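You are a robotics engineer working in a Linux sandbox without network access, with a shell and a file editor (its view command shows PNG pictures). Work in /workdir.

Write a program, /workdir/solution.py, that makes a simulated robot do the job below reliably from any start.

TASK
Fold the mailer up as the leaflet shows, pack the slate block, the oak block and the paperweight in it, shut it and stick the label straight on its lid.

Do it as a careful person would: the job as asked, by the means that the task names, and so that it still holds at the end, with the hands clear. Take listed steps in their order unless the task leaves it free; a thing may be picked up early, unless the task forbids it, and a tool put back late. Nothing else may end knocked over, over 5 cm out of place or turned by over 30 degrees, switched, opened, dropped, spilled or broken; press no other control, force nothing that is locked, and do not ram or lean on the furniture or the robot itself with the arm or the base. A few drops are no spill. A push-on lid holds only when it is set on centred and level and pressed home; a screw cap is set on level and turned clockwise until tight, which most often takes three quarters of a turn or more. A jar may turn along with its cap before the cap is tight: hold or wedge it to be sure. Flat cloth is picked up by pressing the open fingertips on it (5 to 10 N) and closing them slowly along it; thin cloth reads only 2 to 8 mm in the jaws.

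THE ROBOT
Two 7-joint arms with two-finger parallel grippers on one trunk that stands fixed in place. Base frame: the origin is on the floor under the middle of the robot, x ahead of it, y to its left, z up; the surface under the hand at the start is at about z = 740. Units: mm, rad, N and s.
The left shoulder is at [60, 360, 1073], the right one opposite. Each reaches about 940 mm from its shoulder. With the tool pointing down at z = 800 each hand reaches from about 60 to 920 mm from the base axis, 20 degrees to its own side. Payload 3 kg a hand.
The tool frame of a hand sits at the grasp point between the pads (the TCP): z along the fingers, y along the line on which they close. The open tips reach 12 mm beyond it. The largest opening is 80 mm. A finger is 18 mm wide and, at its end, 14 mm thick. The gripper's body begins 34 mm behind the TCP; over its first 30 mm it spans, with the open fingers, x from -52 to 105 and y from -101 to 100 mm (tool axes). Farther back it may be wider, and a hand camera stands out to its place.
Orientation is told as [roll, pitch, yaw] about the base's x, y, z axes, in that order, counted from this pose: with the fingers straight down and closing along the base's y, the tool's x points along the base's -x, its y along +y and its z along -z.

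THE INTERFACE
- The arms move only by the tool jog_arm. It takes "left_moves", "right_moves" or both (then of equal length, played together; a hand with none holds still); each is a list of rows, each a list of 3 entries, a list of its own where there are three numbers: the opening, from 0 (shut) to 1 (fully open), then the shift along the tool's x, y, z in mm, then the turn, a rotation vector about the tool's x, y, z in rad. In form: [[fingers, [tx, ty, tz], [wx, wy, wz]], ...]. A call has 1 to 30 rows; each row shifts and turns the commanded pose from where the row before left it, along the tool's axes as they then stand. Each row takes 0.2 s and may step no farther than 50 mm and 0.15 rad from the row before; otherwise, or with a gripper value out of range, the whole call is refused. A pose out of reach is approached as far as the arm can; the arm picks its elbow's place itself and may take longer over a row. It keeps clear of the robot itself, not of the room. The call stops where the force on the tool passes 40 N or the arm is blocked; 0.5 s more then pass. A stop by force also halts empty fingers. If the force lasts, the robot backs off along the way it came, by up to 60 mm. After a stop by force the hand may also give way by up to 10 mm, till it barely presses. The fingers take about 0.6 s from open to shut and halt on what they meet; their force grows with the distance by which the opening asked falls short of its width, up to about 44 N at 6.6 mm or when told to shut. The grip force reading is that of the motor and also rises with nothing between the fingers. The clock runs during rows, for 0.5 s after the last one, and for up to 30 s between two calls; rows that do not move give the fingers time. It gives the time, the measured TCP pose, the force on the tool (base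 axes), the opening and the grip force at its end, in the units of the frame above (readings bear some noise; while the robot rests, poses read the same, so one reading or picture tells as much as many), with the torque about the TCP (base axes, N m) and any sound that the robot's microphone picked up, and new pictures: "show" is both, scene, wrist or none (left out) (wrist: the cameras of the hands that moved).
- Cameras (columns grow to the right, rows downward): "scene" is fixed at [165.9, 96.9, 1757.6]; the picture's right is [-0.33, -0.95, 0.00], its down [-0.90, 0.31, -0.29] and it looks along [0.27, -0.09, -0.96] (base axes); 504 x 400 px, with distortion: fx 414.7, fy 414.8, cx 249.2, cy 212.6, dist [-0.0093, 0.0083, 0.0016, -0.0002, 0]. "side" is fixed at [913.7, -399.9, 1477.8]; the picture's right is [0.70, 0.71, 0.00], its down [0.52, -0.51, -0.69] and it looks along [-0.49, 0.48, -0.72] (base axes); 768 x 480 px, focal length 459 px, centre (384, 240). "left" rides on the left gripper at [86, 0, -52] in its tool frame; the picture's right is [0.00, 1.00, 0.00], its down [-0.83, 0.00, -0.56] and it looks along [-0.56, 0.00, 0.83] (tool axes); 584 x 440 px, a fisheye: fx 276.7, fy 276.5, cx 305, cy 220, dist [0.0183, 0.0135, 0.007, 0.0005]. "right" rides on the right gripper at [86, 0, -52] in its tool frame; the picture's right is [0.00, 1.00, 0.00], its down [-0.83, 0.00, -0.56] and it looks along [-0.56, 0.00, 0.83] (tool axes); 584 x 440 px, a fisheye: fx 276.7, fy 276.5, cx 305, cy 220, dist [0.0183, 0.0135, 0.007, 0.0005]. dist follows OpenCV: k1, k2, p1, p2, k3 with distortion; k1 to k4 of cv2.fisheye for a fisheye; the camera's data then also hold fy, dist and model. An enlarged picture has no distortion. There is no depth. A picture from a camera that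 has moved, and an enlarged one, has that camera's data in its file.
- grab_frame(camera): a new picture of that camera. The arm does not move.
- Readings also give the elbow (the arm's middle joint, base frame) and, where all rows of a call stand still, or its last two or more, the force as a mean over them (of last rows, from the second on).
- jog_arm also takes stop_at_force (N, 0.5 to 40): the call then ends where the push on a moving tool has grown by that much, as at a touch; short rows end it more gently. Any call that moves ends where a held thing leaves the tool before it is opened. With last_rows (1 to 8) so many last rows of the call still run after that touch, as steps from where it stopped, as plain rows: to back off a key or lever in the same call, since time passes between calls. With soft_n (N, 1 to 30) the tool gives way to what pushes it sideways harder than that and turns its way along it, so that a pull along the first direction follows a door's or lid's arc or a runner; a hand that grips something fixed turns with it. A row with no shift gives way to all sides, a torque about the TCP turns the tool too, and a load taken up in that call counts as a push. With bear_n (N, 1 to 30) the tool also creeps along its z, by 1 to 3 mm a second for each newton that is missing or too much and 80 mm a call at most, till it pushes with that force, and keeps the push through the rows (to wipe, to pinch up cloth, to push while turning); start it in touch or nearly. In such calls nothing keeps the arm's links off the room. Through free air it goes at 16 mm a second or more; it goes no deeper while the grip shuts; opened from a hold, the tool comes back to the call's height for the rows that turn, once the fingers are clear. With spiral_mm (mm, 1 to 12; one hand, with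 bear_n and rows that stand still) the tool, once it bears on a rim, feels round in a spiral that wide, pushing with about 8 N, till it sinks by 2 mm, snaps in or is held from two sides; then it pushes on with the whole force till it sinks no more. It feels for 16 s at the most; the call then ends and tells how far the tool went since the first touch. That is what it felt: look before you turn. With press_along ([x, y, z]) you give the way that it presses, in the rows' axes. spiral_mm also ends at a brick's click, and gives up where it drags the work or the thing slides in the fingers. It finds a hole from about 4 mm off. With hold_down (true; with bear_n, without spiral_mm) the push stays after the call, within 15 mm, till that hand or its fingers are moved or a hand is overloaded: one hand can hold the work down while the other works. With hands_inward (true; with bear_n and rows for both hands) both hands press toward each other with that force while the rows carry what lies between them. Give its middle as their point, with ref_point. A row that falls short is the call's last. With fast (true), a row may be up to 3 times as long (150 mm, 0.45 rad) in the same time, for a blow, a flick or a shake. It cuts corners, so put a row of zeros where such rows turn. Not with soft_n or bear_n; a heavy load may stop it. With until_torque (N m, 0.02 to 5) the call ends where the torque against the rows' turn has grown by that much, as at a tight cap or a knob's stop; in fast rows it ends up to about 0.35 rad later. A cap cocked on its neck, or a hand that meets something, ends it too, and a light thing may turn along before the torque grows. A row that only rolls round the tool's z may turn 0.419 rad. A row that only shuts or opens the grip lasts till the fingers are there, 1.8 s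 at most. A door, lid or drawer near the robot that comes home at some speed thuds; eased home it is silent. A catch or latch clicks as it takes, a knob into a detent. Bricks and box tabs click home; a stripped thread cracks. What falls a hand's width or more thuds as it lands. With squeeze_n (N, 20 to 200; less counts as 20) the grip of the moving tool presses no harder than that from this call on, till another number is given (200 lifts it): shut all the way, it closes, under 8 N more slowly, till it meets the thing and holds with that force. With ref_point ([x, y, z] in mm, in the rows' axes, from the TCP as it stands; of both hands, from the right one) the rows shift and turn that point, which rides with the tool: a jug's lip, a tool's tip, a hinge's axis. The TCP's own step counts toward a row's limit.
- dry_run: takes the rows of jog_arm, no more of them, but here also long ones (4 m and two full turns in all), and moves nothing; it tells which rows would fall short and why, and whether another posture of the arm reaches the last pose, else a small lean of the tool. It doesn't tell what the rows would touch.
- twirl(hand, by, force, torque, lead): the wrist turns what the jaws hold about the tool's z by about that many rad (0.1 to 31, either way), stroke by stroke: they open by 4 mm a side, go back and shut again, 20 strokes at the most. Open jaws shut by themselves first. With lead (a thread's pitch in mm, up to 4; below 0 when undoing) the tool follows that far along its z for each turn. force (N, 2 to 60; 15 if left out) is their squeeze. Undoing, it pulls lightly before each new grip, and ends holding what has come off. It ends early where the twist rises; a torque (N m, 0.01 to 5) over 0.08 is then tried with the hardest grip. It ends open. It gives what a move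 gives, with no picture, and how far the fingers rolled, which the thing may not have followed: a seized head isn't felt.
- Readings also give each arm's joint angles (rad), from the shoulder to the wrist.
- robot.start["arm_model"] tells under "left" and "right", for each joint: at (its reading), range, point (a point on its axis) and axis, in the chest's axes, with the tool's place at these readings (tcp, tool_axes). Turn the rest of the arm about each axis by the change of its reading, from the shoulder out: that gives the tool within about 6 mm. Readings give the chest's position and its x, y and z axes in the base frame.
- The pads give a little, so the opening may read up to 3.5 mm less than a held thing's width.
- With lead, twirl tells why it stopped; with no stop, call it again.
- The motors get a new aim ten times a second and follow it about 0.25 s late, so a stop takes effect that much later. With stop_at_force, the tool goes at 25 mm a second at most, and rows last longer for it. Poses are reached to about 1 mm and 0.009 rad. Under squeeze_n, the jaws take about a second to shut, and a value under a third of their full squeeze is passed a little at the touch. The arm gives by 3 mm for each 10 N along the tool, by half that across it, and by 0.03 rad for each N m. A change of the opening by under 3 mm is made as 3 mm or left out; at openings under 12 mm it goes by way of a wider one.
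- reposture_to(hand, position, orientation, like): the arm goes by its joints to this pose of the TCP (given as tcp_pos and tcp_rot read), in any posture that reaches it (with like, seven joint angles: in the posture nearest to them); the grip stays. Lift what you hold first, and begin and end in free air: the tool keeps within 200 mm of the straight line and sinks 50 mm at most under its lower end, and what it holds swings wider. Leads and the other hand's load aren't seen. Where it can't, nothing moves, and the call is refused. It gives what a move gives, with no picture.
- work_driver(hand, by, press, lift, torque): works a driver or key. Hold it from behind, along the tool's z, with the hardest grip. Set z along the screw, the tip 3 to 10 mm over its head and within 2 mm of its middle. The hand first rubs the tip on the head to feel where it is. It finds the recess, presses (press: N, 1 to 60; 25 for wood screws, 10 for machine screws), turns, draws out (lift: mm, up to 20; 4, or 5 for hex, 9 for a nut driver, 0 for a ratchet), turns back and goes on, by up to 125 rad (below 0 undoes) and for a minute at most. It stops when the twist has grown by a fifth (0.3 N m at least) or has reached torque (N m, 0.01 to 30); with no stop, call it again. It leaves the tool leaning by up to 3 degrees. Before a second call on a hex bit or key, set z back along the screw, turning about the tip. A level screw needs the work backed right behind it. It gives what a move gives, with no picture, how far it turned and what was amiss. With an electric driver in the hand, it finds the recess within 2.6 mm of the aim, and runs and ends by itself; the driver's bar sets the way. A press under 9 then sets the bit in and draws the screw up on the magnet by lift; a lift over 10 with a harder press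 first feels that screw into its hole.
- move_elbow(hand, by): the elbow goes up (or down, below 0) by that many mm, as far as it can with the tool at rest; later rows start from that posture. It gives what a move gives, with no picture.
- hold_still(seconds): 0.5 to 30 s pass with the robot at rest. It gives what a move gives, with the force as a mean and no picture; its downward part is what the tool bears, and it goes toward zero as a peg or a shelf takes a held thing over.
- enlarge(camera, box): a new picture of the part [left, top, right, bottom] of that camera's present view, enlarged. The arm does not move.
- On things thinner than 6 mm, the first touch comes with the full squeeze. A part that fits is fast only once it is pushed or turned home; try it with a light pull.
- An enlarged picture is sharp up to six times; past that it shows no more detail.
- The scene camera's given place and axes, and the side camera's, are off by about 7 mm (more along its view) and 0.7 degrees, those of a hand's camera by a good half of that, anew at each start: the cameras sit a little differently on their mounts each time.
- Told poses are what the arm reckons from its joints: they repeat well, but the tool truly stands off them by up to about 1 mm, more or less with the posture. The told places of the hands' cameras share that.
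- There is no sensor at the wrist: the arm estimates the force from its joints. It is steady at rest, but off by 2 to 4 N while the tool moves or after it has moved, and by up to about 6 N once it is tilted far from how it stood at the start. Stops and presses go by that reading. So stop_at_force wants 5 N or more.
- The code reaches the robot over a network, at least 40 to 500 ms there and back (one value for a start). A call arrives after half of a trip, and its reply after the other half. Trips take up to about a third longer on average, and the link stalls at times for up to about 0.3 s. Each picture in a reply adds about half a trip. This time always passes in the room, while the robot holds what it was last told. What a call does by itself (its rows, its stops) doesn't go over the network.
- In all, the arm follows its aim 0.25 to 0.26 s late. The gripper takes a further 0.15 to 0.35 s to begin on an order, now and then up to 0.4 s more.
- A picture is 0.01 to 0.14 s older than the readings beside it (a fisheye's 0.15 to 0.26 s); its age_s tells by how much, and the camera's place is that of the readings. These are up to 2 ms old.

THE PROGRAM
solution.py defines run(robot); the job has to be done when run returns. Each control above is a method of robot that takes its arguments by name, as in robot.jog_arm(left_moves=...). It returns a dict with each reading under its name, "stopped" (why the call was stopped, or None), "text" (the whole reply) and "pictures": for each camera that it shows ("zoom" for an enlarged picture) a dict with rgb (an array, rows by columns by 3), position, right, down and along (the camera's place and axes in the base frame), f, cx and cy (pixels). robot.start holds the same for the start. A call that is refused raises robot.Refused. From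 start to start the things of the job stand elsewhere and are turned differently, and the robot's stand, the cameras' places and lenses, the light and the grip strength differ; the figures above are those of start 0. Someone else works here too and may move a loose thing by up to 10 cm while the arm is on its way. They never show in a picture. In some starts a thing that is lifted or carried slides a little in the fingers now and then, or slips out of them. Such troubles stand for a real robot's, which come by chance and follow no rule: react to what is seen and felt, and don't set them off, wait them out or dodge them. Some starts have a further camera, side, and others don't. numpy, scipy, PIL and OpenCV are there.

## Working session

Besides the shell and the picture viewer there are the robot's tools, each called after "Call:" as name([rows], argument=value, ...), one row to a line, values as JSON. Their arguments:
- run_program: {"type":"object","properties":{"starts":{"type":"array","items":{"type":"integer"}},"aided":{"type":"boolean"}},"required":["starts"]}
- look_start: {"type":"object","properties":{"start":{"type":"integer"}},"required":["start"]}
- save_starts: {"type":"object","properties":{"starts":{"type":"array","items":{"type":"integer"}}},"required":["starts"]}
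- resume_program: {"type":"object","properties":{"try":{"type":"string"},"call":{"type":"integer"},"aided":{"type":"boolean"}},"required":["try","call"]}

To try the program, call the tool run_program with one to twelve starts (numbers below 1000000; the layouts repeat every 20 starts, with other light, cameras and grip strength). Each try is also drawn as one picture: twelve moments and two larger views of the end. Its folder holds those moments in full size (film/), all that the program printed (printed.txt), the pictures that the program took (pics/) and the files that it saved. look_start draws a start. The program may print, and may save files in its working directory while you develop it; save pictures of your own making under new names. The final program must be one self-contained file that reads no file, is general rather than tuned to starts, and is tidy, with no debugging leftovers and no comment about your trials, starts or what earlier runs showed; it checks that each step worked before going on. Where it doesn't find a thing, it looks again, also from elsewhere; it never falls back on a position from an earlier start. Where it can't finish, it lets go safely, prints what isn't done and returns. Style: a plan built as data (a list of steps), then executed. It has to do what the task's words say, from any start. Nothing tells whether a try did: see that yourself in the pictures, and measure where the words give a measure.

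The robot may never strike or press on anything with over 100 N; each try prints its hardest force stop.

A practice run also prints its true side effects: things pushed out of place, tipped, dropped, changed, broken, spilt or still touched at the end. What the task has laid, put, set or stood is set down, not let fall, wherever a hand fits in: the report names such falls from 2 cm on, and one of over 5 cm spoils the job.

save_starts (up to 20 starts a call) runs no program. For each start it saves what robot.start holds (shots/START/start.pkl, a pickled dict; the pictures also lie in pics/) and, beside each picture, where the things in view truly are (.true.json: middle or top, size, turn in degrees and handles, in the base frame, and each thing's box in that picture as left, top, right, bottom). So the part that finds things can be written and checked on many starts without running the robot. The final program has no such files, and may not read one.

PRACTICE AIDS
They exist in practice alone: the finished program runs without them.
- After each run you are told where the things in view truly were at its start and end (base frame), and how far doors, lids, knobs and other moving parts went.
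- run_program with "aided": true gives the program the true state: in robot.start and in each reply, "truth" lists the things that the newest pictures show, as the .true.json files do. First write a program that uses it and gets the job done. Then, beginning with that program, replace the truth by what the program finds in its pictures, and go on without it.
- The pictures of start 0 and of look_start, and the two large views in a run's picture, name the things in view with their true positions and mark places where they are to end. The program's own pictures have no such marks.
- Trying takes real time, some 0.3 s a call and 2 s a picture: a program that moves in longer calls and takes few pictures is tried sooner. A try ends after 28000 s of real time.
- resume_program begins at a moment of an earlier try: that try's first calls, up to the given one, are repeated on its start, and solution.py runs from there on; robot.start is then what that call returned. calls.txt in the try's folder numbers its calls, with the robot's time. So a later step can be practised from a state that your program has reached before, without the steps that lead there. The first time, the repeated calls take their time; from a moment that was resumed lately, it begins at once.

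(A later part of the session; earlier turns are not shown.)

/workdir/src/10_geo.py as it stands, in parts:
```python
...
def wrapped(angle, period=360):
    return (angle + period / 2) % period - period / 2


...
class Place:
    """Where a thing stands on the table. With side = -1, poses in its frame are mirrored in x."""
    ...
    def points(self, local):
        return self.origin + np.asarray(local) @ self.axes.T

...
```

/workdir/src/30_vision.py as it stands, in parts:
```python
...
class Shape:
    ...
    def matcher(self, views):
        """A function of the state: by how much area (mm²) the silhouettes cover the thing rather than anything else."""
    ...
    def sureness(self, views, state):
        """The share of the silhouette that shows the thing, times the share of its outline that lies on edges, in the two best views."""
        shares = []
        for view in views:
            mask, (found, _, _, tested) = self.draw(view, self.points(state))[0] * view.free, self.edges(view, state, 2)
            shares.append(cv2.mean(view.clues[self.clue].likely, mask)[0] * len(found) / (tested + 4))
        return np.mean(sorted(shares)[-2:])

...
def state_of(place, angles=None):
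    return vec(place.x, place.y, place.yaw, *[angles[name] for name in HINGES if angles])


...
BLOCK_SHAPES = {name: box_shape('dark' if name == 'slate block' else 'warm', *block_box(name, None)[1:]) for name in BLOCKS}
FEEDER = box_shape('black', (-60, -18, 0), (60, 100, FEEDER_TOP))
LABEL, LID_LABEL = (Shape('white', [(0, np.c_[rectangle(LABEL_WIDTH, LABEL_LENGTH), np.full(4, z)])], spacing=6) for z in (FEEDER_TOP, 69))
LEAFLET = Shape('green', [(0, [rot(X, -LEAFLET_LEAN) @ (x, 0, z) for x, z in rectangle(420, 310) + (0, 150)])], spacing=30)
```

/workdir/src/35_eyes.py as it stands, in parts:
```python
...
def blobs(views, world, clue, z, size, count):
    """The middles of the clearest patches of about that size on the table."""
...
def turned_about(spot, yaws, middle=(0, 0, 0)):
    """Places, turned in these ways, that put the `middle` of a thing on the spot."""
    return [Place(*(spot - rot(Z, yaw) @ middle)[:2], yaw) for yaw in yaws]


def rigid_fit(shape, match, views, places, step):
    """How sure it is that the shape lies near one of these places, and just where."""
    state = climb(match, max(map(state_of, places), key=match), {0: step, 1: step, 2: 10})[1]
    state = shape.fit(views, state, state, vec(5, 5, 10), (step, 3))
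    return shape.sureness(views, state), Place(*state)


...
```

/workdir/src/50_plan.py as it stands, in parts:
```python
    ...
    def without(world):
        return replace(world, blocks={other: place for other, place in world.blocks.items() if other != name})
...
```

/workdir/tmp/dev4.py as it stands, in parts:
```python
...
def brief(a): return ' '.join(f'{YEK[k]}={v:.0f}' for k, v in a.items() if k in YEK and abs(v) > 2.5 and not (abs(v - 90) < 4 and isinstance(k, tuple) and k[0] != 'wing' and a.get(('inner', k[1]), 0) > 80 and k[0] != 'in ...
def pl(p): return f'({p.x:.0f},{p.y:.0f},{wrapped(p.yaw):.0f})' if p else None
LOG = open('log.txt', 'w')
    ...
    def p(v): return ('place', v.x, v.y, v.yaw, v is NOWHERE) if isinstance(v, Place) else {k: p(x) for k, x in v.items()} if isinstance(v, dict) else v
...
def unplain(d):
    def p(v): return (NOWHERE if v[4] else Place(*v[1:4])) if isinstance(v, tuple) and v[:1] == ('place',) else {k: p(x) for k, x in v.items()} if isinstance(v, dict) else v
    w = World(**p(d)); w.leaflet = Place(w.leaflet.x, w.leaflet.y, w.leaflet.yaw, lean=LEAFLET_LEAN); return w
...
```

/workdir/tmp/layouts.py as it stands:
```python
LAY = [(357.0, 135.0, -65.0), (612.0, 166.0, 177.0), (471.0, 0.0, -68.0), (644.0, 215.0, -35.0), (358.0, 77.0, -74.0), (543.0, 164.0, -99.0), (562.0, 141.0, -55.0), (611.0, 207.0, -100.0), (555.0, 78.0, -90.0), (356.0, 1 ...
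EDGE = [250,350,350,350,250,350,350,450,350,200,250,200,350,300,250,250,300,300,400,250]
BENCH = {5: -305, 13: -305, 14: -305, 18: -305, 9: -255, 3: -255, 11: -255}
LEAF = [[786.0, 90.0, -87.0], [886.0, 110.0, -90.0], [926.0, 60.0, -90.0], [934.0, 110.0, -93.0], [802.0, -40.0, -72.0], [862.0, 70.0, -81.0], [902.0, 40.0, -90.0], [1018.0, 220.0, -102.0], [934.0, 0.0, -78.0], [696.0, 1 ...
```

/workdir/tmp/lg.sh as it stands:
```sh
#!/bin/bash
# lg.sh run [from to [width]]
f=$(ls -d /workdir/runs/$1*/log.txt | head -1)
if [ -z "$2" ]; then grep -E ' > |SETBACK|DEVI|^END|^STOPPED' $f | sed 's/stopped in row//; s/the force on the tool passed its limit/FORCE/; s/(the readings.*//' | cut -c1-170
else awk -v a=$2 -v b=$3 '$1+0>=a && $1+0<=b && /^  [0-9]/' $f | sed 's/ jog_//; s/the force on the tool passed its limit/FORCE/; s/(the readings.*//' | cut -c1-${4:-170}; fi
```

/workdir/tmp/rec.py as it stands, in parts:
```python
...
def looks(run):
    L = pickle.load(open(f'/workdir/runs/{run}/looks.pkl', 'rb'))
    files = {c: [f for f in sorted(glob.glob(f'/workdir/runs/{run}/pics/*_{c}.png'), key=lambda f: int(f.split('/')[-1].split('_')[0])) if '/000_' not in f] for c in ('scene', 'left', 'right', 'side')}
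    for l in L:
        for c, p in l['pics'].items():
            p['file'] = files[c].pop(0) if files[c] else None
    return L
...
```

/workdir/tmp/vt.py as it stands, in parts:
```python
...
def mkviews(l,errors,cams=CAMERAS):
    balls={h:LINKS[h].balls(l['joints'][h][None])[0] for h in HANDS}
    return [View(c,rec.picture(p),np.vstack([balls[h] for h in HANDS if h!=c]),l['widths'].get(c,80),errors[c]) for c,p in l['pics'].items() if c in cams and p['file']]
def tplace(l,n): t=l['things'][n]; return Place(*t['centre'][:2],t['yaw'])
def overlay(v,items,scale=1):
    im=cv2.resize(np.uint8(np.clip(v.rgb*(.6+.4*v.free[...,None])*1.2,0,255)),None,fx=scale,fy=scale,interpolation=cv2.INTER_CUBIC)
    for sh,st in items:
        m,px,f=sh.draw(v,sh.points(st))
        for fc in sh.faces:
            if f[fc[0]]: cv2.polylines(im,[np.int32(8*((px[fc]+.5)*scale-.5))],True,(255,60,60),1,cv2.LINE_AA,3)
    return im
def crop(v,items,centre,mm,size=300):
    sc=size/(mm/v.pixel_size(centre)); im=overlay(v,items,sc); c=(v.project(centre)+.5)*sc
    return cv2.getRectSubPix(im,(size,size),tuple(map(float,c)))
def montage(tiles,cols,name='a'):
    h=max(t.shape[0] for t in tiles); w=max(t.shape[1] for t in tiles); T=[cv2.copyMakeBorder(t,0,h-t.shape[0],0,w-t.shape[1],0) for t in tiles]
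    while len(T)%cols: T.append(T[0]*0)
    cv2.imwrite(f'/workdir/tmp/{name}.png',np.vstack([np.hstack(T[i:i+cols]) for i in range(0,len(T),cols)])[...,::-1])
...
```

```bash
cd /workdir && ls runs/088_start100; ls runs/088_start100/pics | wc -l
```

```text
calls.txt
film
film.png
log.txt
looks.pkl
pics
printed.txt
solution.py
w101.pkl
w121.pkl
w137.pkl
w180.pkl
w195.pkl
w233.pkl
w24.pkl
w256.pkl
w303.pkl
w317.pkl
w355.pkl
w377.pkl
w413.pkl
w430.pkl
w448.pkl
w470.pkl
w488.pkl
w510.pkl
w529.pkl
w54.pkl
w548.pkl
w567.pkl
w586.pkl
w605.pkl
w81.pkl
196
grab_frame replies have no readings. Each run reply costs ~2.5k tokens a start: keep prints out (log.txt in the run folder; grep '>' for the tasks).
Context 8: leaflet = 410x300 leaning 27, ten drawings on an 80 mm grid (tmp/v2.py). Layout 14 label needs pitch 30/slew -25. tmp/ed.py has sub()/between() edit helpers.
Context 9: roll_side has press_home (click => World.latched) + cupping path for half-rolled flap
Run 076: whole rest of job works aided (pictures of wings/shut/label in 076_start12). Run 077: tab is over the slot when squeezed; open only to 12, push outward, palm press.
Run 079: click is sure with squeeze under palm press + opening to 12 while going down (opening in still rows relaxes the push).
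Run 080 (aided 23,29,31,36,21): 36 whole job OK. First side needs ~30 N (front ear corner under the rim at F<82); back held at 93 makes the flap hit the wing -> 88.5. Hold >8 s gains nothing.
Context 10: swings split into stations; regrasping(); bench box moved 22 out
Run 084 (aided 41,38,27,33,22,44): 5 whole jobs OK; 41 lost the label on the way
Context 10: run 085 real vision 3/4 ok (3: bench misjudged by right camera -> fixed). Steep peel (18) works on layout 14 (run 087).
```

```bash
cd /workdir && grep -E 'look |_under' runs/088_start109/log.txt | tail -13 | cut -c1-250; cat tmp/vt.py; cat tmp/v4.py
```

```text
   look 23 {'s': '(680,505,0)', 'o': '(255,-120,0)', 'p': '(530,-145,0)'} feeder (446,460,-52) filled 683 label None {'s': '(680,505,-180)', 'o': '(252,-115,0)', 'p': '(529,-144,-1)', 'l': '(448,459,-52)'}
   look 24 {'s': '(680,505,0)', 'o': '(255,-120,0)', 'p': '(530,-145,0)'} feeder (446,460,-52) filled 663 label None {'s': '(680,505,-180)', 'o': '(252,-115,0)', 'p': '(529,-144,-1)', 'l': '(448,459,-52)'}
   look 25 {'s': '(187,-170,93)', 'o': '(255,-120,0)', 'p': '(530,-145,0)'} feeder (446,460,-52) filled 770 label None {'s': '(680,505,-180)', 'o': '(252,-115,0)', 'p': '(529,-144,-1)', 'l': '(448,459,-52)'}
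   block_under 26 (187,-170,93) -> None (680,505,-180)
   look 27 {'s': '(187,-170,93)', 'o': '(255,-120,0)', 'p': '(530,-145,0)'} feeder (446,460,-52) filled 758 label None {'s': '(680,505,-180)', 'o': '(252,-115,0)', 'p': '(529,-144,-1)', 'l': '(448,459,-52)'}
   block_under 28 (187,-170,93) -> None (680,505,-180)
   look 29 {'s': '(187,-170,93)', 'o': '(255,-120,0)', 'p': '(530,-145,0)'} feeder (446,460,-52) filled 758 label None {'s': '(680,505,-180)', 'o': '(252,-115,0)', 'p': '(529,-144,-1)', 'l': '(448,459,-52)'}
   block_under 30 (187,-170,93) -> None (680,505,-180)
   look 31 {'s': '(187,-170,93)', 'o': '(255,-120,0)', 'p': '(530,-145,0)'} feeder (446,460,-52) filled 754 label None {'s': '(680,505,-180)', 'o': '(252,-115,0)', 'p': '(529,-144,-1)', 'l': '(448,459,-52)'}
   block_under 32 (187,-170,93) -> None (680,505,-180)
   look 33 {'s': '(187,-170,93)', 'o': '(255,-120,0)', 'p': '(530,-145,0)'} feeder (446,460,-52) filled 751 label None {'s': '(680,505,-180)', 'o': '(252,-115,0)', 'p': '(529,-144,-1)', 'l': '(448,459,-52)'}
   block_under 34 (187,-170,93) -> None (680,505,-180)
   look 35 {'s': '(187,-170,93)', 'o': '(255,-120,0)', 'p': '(530,-145,0)'} feeder (446,460,-52) filled 772 label None {'s': '(680,505,-180)', 'o': '(252,-115,0)', 'p': '(529,-144,-1)', 'l': '(448,459,-52)'}
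"""vision test bench"""
import sys, glob, time, os; sys.path.insert(0,'/workdir'); sys.path.insert(0,'/workdir/tmp'); import vis0, rec
exec(''.join(open(f).read() for f in sorted(glob.glob('/workdir/src/[1-6]*.py')))); exec(open('/workdir/tmp/layouts.py').read()); exec(open('/workdir/tmp/model.py').read())
import pickle; cv2.setNumThreads(1)
np.set_printoptions(precision=1, suppress=True, linewidth=220)
src=open('/workdir/tmp/dev3.py').read(); exec(src[src.index('SHORT ='):src.index('LOG = open')])
S0=vis0.load(0); LINKS={h:Linkage(S0,h) for h in HANDS}
def mkviews(l,errors,cams=CAMERAS):
    balls={h:LINKS[h].balls(l['joints'][h][None])[0] for h in HANDS}
    return [View(c,rec.picture(p),np.vstack([balls[h] for h in HANDS if h!=c]),l['widths'].get(c,80),errors[c]) for c,p in l['pics'].items() if c in cams and p['file']]
def tplace(l,n): t=l['things'][n]; return Place(*t['centre'][:2],t['yaw'])
def overlay(v,items,scale=1):
    im=cv2.resize(np.uint8(np.clip(v.rgb*(.6+.4*v.free[...,None])*1.2,0,255)),None,fx=scale,fy=scale,interpolation=cv2.INTER_CUBIC)
    for sh,st in items:
        m,px,f=sh.draw(v,sh.points(st))
        for fc in sh.faces:
            if f[fc[0]]: cv2.polylines(im,[np.int32(8*((px[fc]+.5)*scale-.5))],True,(255,60,60),1,cv2.LINE_AA,3)
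    return im
def crop(v,items,centre,mm,size=300):
    sc=size/(mm/v.pixel_size(centre)); im=overlay(v,items,sc); c=(v.project(centre)+.5)*sc
    return cv2.getRectSubPix(im,(size,size),tuple(map(float,c)))
def montage(tiles,cols,name='a'):
    h=max(t.shape[0] for t in tiles); w=max(t.shape[1] for t in tiles); T=[cv2.copyMakeBorder(t,0,h-t.shape[0],0,w-t.shape[1],0) for t in tiles]
    while len(T)%cols: T.append(T[0]*0)
    cv2.imwrite(f'/workdir/tmp/{name}.png',np.vstack([np.hstack(T[i:i+cols]) for i in range(0,len(T),cols)])[...,::-1])
RUNS=[r.split('/')[-2] for r in sorted(glob.glob('/workdir/runs/*/looks.pkl')) if r.split('/')[-2][:3] in ('072','080','084')]
exec(open('/workdir/tmp/vt.py').read())
class E(Eyes):
    def views(s,c): return mkviews(s.l,s.errors,c)
for r in RUNS:
    L=rec.looks(r); e=E(None,None); e.errors,w=pickle.load(open(f'/workdir/tmp/cal_{r}.pkl','rb')); out=[]
    _rf=rigid_fit; S=[]
    for i,l in enumerate(L):
        e.l=l
        if not all(p['file'] for p in l['pics'].values()): continue
        if l['tag']=='glance':
            T=tplace(l,l['name']); h=list(l['pics'])[0]; p=e.block_under(h,l['name'],Place(T.x+4,T.y-3,T.yaw+4))
            out.append(f"{l['name'][0]}{p.x-T.x:.1f},{p.y-T.y:.1f},{T.turn_to(p):.0f}" if p else f"{l['name'][0]}NONE{i}")
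        if l['tag']=='label' or l['tag']=='held' and L[i-1]['tag']=='label':
            T=tplace(L[3],'label'); h=l.get('hand') or list(l['pics'])[0]; p=e.label_under(h,w.feeder)
            out.append(f"{l['tag']}{p.x-T.x:.1f},{p.y-T.y:.1f},{T.turn_to(p):.1f} {LABEL.sureness(e.views([h]),state_of(p)):.2f}" if p else f"{l['tag']}NONE")
    print(r,' | '.join(out))
```

```bash
cd /workdir && cat tmp/rec.py tmp/t1.py; ls runs/088_start109/pics | head; cat tmp/layouts.py; cat tmp/m.py; cat tmp/ed.py
```

```text
"""recorded looks of a run"""
import pickle, glob, json, cv2, numpy as np
def looks(run):
    L = pickle.load(open(f'/workdir/runs/{run}/looks.pkl', 'rb'))
    files = {c: [f for f in sorted(glob.glob(f'/workdir/runs/{run}/pics/*_{c}.png'), key=lambda f: int(f.split('/')[-1].split('_')[0])) if '/000_' not in f] for c in ('scene', 'left', 'right', 'side')}
    for l in L:
        for c, p in l['pics'].items():
            p['file'] = files[c].pop(0) if files[c] else None
    return L
def picture(p):
    q = dict(p); q['rgb'] = cv2.imread(p['file'])[..., ::-1].copy(); return q
exec(open('/workdir/tmp/vt.py').read())
src=open('/workdir/tmp/dev4.py').read(); exec(src[src.index('def plain'):src.index('_views, _interpret')])
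w=unplain(pickle.load(open('runs/085_start3/w311.pkl','rb'))['world']); print(w.edge,w.bench,w.leaflet.x,w.leaflet.y,w.leaflet.yaw)
L=LINKS['left']
for q in ([-2.19, 0.56, 2.16, 2.56, 0.2, 1.0, 0.12],[-2.27, 0.72, 2.28, 2.65, -0.15, 0.97, -0.43],[-2.4, 0.78, 2.43, 2.71, -0.3, 0.94, -0.86]):
    b=L.balls(np.array([q]))[0]; print([round(float(clearance(b[FOREARM],[f]))) for f in w.fixtures()],[round(float(clearance(b[UPPER_ARM],[f]))) for f in w.fixtures()]); print(b[4:14].round().tolist())
000_left.json
000_left.png
000_right.json
000_right.png
000_scene.json
000_scene.png
000_side.json
000_side.png
001_scene.json
001_scene.png
LAY = [(357.0, 135.0, -65.0), (612.0, 166.0, 177.0), (471.0, 0.0, -68.0), (644.0, 215.0, -35.0), (358.0, 77.0, -74.0), (543.0, 164.0, -99.0), (562.0, 141.0, -55.0), (611.0, 207.0, -100.0), (555.0, 78.0, -90.0), (356.0, 194.0, -97.0), (387.0, 94.0, -128.0), (350.0, 243.0, -115.0), (484.0, 141.0, -129.0), (459.0, 174.0, 150.0), (364.0, 50.0, -78.0), (375.0, 118.0, -120.0), (525.0, 28.0, -2.0), (535.0, 118.0, -71.0), (523.0, 149.0, -88.0), (381.0, 53.0, -71.0)]
EDGE = [250,350,350,350,250,350,350,450,350,200,250,200,350,300,250,250,300,300,400,250]
BENCH = {5: -305, 13: -305, 14: -305, 18: -305, 9: -255, 3: -255, 11: -255}
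LEAF = [[786.0, 90.0, -87.0], [886.0, 110.0, -90.0], [926.0, 60.0, -90.0], [934.0, 110.0, -93.0], [802.0, -40.0, -72.0], [862.0, 70.0, -81.0], [902.0, 40.0, -90.0], [1018.0, 220.0, -102.0], [934.0, 0.0, -78.0], [696.0, 120.0, -96.0], [842.0, 50.0, -69.0], [816.0, 100.0, -96.0], [886.0, -10.0, -84.0], [812.0, 70.0, -87.0], [826.0, 50.0, -90.0], [790.0, 145.0, -96.0], [836.0, 0.0, -93.0], [900.0, 0.0, -75.0], [944.0, 130.0, -108.0], [762.0, 100.0, -84.0]]
import sys,cv2,numpy as np,glob
# usage: m.py cols scale files...
cols=int(sys.argv[1]); sc=float(sys.argv[2]); fs=sys.argv[3:]
I=[cv2.imread(f) for f in fs]
h=max(i.shape[0] for i in I); w=max(i.shape[1] for i in I)
O=[]
for f,i in zip(fs,I):
    o=np.zeros((h,w,3),np.uint8); o[:i.shape[0],:i.shape[1]]=i
    o=cv2.resize(o,None,fx=sc,fy=sc,interpolation=cv2.INTER_AREA if sc<1 else cv2.INTER_CUBIC)
    cv2.putText(o,f.split('/')[-1][:-4],(3,14),0,0.45,(0,255,255),1); O.append(o)
while len(O)%cols: O.append(O[0]*0)
cv2.imwrite('/workdir/tmp/a.png',np.vstack([np.hstack(O[i:i+cols]) for i in range(0,len(O),cols)]))
def sub(f,a,b,n=1):
    f=f if '/' in f else __import__('glob').glob(f'/workdir/src/{f}_*.py')[0]
    s=open(f).read(); assert a in s,(f,a[:80]); assert n==0 or s.count(a)==n,(f,s.count(a),a[:80]); open(f,'w').write(s.replace(a,b))
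def between(f,a,b,new):
    f=f if '/' in f else __import__('glob').glob(f'/workdir/src/{f}_*.py')[0]
    s=open(f).read(); i=s.index(a); j=s.index(b,i+1) if b else len(s); open(f,'w').write(s[:i]+new+s[j:])
```

```bash
cd /workdir && cat > tmp/vb.py <<'EOF'
"""bench for runs made with dev4"""
exec(open('/workdir/tmp/vt.py').read())
src=open('/workdir/tmp/dev4.py').read(); exec(src[src.index('def plain'):src.index('_views, _interpret')])
def pl(p): return f'({p.x:.0f},{p.y:.0f},{wrapped(p.yaw):.0f})' if p else None
RUNS4=[r.split('/')[-2] for r in sorted(glob.glob('/workdir/runs/*/looks.pkl')) if r.split('/')[-2][:3]>='085' and r.split('/')[-2][:3] not in ('086','087')]
def views_of(L,i):
    out=[]; j=i
    while len(out)<L[i].get('count',1):
        out+=mkviews(L[j],L[i]['errors'] if j<i and j>3 else next(l['errors'] for l in L[max(j,4):]+L[-1:]) if j<=3 else L[j]['errors']); j-=1
    return out
EOF
cat > tmp/b1.py <<'EOF'
exec(open('/workdir/tmp/vb.py').read())
L=rec.looks('088_start109'); tiles=[]
for i in (24,25):
    V=views_of(L,i)
    for v in V: tiles.append(overlay(v,[(BLOCK_SHAPES['slate block'],state_of(Place(680,505,0))),(BLOCK_SHAPES['slate block'],state_of(Place(187,-170,93)))]))
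montage(tiles,3)
EOF
python3 tmp/b1.py
```

```text
(no output)
```

View /workdir/tmp/a.png

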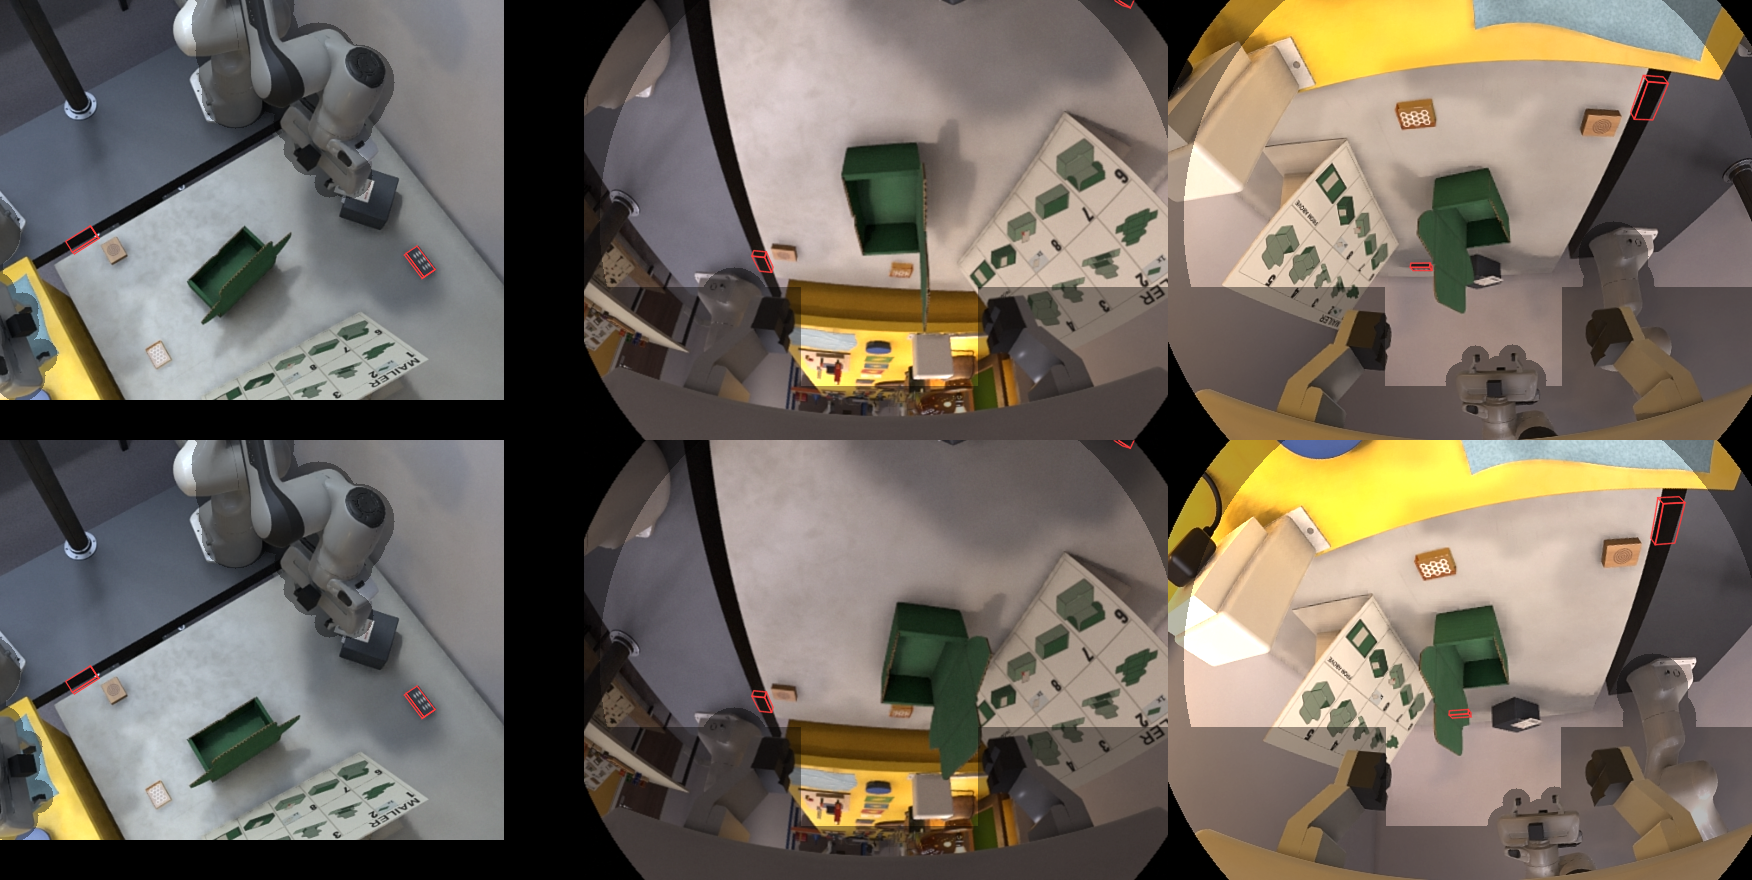

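```bash
cd /workdir && cat > tmp/b1.py <<'EOF'
exec(open('/workdir/tmp/vb.py').read())
L=rec.looks('088_start115'); tiles=[]
V=views_of(L,3); w=unplain(L[3]['likely']); T=tplace(L[3],'label'); print(pl(T),w.edge,w.bench,pl(w.leaflet),L[3]['errors'])
W=without(V,(LEAFLET,w.leaflet))
print(blobs(W,w,'black',45,110,2))
body,label=FEEDER.matcher(W),LABEL.matcher(W)
places=[place for spot in blobs(W,w,'black',45,110,2) for place in turned_about(spot,range(0,360,15),(0,41,0))]
s,p=rigid_fit(FEEDER,lambda st:body(st)+2*label(st),W,places,12); print(s,pl(p),FEEDER.sureness(W,state_of(T)))
for v in W:
    print(v.camera,FEEDER.sureness([v],state_of(T)),LABEL.sureness([v],state_of(T)))
    tiles.append(crop(v,[(FEEDER,state_of(T))],T.points((0,40,40)),420,200))
    c=copy(v); c.rgb=np.dstack([v.clues['black'].likely*200]*3); tiles.append(crop(c,[(FEEDER,state_of(T))],T.points((0,40,40)),420,200))
montage(tiles,6)
EOF
python3 tmp/b1.py
```

```text
(612,353,-58) 250.0 -355.0 (807,170,-99) {'scene': array([0., 0., 0., 0., 0., 0.]), 'left': array([0., 0., 0., 0., 0., 0.]), 'right': array([0., 0., 0., 0., 0., 0.])}
[array([229.6, 313.2, 785. ]), array([229.4, 195.7, 785. ])]
0.0781365609752406 (281,296,76) 0.7640076569914381
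scene 0.4971893525280324 0.7552796307978547
left 0.12036529896229424 0.7828010073270067
right 0.6947527722340725 0.590914033409526
left 0.3935292862415996 0.8287371568422994
right 0.6456281512372837 0.8771429590381505
left 0.3036313168447593 0.0
right 0.7164724114628599 0.7621273881165563
scene 0.0 0.0
left 0.3896164202030162 0.8423804858193663
right 0.8115429025200164 0.0
```

View /workdir/tmp/a.png

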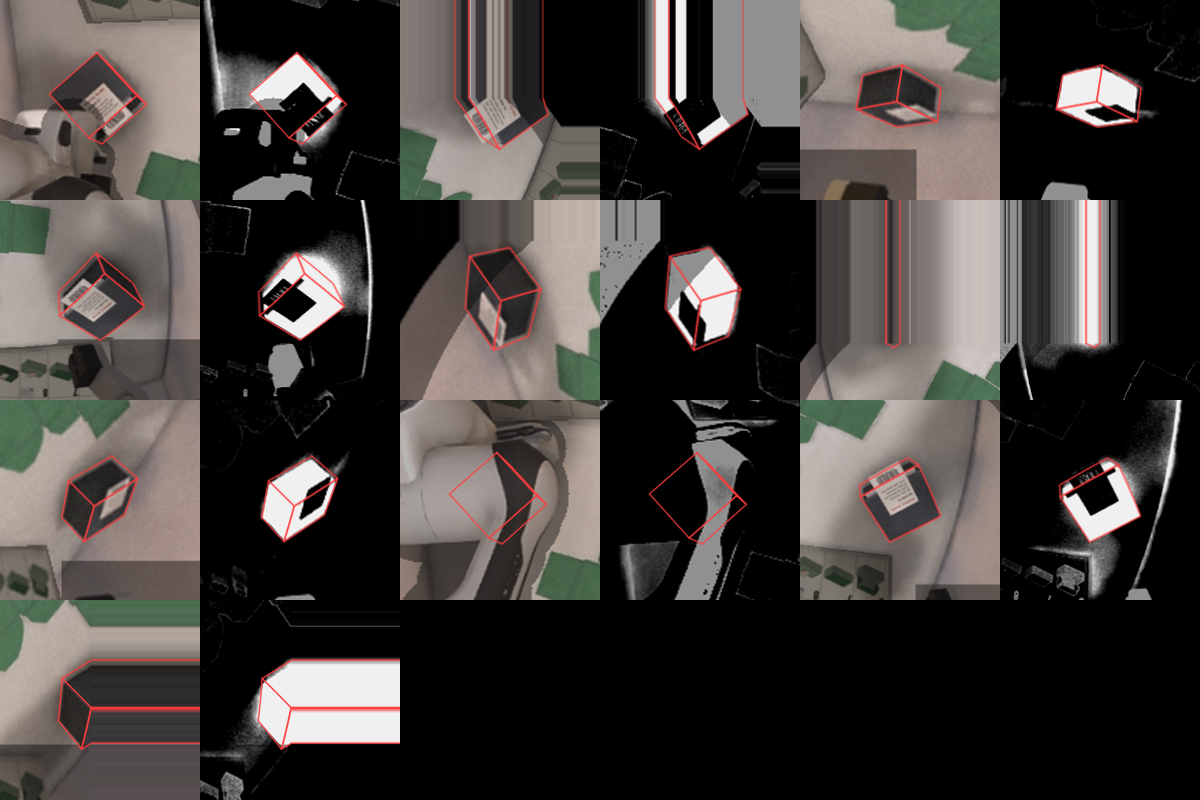

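```bash
cd /workdir && tmp/lg.sh 088_start116 138 153 260; grep -n -A3 -E '^14[345]' runs/088_start116/calls.txt | cut -c1-400 | head; grep -E 'look ' runs/088_start116/log.txt | sed -n '1p;6p' | cut -c1-250; echo; tmp/lg.sh 088_start119 53 66 220;  tmp/lg.sh 088_start119 78 86 260; tmp/lg.sh 088_start119 243 266 220
```

```text
  138 17R repo t=322 [] m[525, 30, 742],-1,0 l[0,0,1]w80 r[-1,0,2]w80
  139 17R repo t=325 [] m[525, 30, 742],-1,0 l[-1,-1,1]w80 r[0,1,-1]w80
  143 1R repo t=333 [F=83] m[525, 30, 742],-1,0 l[0,-2,-1]w80 r[0,1,0]w80
  144 1R REFUSED reposture_to was refused: it found no way there; nothing moved
  145 1R repo t=335 [F=83] m[525, 30, 742],-1,0 l[0,-2,-1]w80 r[0,1,0]w80
  146 1R repo t=338 [] m[525, 30, 742],-1,0 l[-2,1,0]w80 r[1,1,0]w80
  150 1R repo t=348 [F=83] m[525, 30, 742],-1,0 l[-1,-1,1]w80 r[1,1,0]w80
  151 1R REFUSED reposture_to was refused: it found no way there; nothing moved
  152 1R repo t=350 [F=83] m[525, 30, 742],-1,0 l[-2,-1,1]w80 r[1,1,-1]w80
  153 1R repo t=352 [] m[525, 30, 742],-1,0 l[0,-2,1]w80 r[0,2,0]w80
143:143 333.3 s reposture_to
144:144 335.0 s reposture_to
145:145 337.8 s reposture_to
146-146 338.3 s grab_frame
147-147 339.1 s grab_frame
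148-148 339.8 s grab_frame
   look 3 {'s': '(705,-100,68)', 'o': '(647,-203,150)', 'p': '(492,-184,163)'} feeder (699,449,-111) filled 4 label None {'s': '(704,-99,-112)', 'o': '(647,-202,-29)', 'p': '(492,-184,-17)', 'l': '(697,447,-111)'}
   look 11 {'s': '(355,-250,0)', 'o': '(630,-275,0)', 'p': '(492,-184,163)'} feeder (699,449,-111) filled 6 label None {'s': '(355,-251,-180)', 'o': '(634,-275,-180)', 'p': '(492,-184,-17)', 'l': '(697,447,-111)'}

  53 1R repo t=103 [] m[379, 53, 742],-71,0 l[2,-1,0]w80 r[2,-1,-2]w80
  54 1R repo t=105 [F=14] m[379, 53, 742],-71,0 l[1,-2,0]w80 r[1,0,-2]w80
  55 1R t=107 [F=14] m[379, 53, 742],-71,0 l[1,-2,0]w80@[-38.5,34.3,24.9] r[1,0,0]w80
  56 2R repo t=110 [F=14] m[379, 53, 742],-71,0 l[1,-2,0]w80 r[1,-1,-2]w80
  57 2R repo t=112 [F=14] m[379, 53, 742],-71,0 l[0,-2,0]w80 r[0,2,-2]w80
  58 2R t=114 [F=14] m[379, 53, 742],-71,0 l[1,-2,0]w80 r[0,1,-3]w80@[76.5,-160.5,15.9]
  59 3T t=115 [F=14] m[379, 53, 741],-71,0 l[1,-2,-1]w80@[-39.0,34.6,18.3] r[0,1,-2]w80
  60 4P t=116 [F=14] m[379, 53, 741],-71,0 l[5,-5,-17]w80@[-38.8,34.5,18.0] r[0,1,-2]w80
  61 4P t=117 [F=14] m[379, 53, 741],-71,0 l[5,-3,-19]w80@[-38.8,34.5,17.9] r[0,1,-3]w80
  62 4P t=118 [F=14] m[379, 53, 741],-71,0 l[1,-2,-18]w80@[-38.8,34.5,17.9] r[0,1,-2]w80
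  63 5M t=120 [F=14] m[379, 53, 741],-71,0 l[1,-3,-2]w80 r[1,0,-1]w80@[77.1,-152.4,14.3]
  64 5M t=121 [F=14] m[379, 53, 741],-71,0 l[1,-3,-2]w80@[-38.8,34.7,18.2] r[2,0,-1]w80
  65 5M t=122 [F=14] m[379, 53, 741],-71,0 l[1,-2,0]w80@[-38.4,68.1,67.8] r[2,-1,-1]w80
  66 5M t=125 [F=14] m[379, 53, 741],-71,0 l[2,-2,0]w80@[-39.2,66.9,306.0] r[0,0,-1]w80
  78 1R repo t=147 [F=14] m[379, 53, 741],-71,0 l[0,-1,-2]w80 r[1,0,-1]w80
  79 1R repo t=149 [F=14] m[379, 53, 741],-71,0 l[0,-1,-2]w80 r[0,1,-4]w80
  80 1R t=151 [F=14] m[379, 53, 741],-71,0 l[1,-1,-1]w80 r[0,0,-3]w80@[41.1,34.0,24.9]
  81 2R repo t=153 [F=14] m[379, 53, 741],-71,0 l[0,0,1]w80 r[1,0,-1]w80
  82 2R repo t=156 [F=14] m[379, 53, 741],-71,0 l[1,1,-1]w80 r[2,0,-3]w80
  83 2R repo t=158 [F=14] m[379, 53, 741],-71,0 l[1,0,0]w80 r[2,2,-2]w80
  84 2R t=160 [F=14] m[379, 53, 741],-71,0 l[1,0,-1]w80@[-78.8,-158.6,20.6] r[1,1,-2]w80 NOTE left hand out of reach, approached as far as the arm can: row 6 (row 6: the arm would meet the robot's body; short by 4.0 mm and 0.0 rad)
  85 2R t=160 [F=14] m[379, 53, 741],-71,0 l[1,0,-1]w80@[-78.9,-158.7,20.7] r[1,1,-2]w80
  86 2R t=162 [F=14] m[379, 53, 741],-71,0 l[0,0,0]w80@[-79.8,-167.2,79.1] r[2,0,-2]w80
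  243 1R repo t=460 [F=82] m[460, -10, 742],-90,0 l[1,1,-1]w80 r[0,0,0]w80
  244 1R t=461 [F=82] m[460, -10, 742],-90,0 l[1,1,0]w80 r[0,-1,-2]w50@[30.2,-81.1,97.2]
  245 2M t=463 [F=82] m[460, -10, 742],-90,0 l[1,0,0]w80 r[2,-1,-1]w50@[29.3,-58.8,48.0]
  246 3M t=464 [F=82] m[459, -10, 742],-90,0 l[0,0,0]w80 r[2,-1,-1]w3@[29.4,-57.7,48.0]
  247 6M t=467 [F=47] m[459, -10, 787],-90,6 l[1,1,0]w80 r[-2,-1,0]w3@[28.9,-86.4,72.4]
  248 7R repo t=469 [F=47] m[459, -10, 788],-90,7 l[0,-2,0]w80 r[-1,-1,-2]w3
  249 7R repo t=471 [F=47] m[459, -10, 788],-90,7 l[1,-1,0]w80 r[0,-2,-2]w3
  250 7R t=472 [F=47] m[459, -10, 788],-90,7 l[1,-1,0]w80@[-100.4,241.9,69.5] r[0,-1,0]w3
  251 8M t=474 [F=47] m[459, -10, 787],-90,7 l[1,-2,0]w80@[-45.8,241.0,68.9] r[0,-1,0]w3
  252 9M t=475 [F=66] m[477, -27, 748],-88,7 l[0,-1,1]w80 r[-1,1,-2]w0@[8.8,-95.3,67.5]
  253 9M t=476 [F=66] m[477, -27, 748],-88,7 l[0,-1,1]w80@[-55.7,225.7,69.8] r[-1,1,-2]w0
  254 9M t=478 [F=67] m[479, -26, 742],-88,0 l[0,0,1]w80@[-105.2,225.5,102.7] r[-1,1,-1]w0
  255 9M t=480 [F=67] m[479, -26, 742],-88,0 l[1,-1,0]w80@[-104.9,225.3,299.8] r[-1,1,-1]w0
  256 9M t=481 [F=67] m[479, -26, 742],-88,0 l[2,-2,0]w80 r[-1,1,-1]w8@[9.8,-97.3,67.3]
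  257 9M t=483 [F=67] m[479, -26, 742],-88,0 l[1,-1,0]w80 r[0,-1,-2]w8@[9.0,-126.5,118.8]
  258 9M t=485 [F=67] m[479, -26, 742],-88,0 l[1,-2,1]w80 r[0,-1,-1]w8@[7.8,-126.0,299.5]
  259 1R repo t=487 [F=67] m[479, -26, 742],-88,0 l[1,-1,0]w80 r[-1,1,0]w8
  260 1R repo t=489 [F=67] m[479, -26, 742],-88,0 l[1,-1,-1]w80 r[1,-1,0]w8
  261 1R repo t=491 [F=67] m[479, -26, 742],-88,0 l[0,-1,-1]w80 r[2,2,-3]w8
  262 1R repo t=492 [] m[479, -26, 742],-88,0 l[1,-1,-1]w80 r[0,-1,0]w8
  263 1R t=494 [] m[479, -26, 742],-88,0 l[1,-1,-1]w80 r[1,0,-1]w80@[261.8,-58.2,320.2]
```

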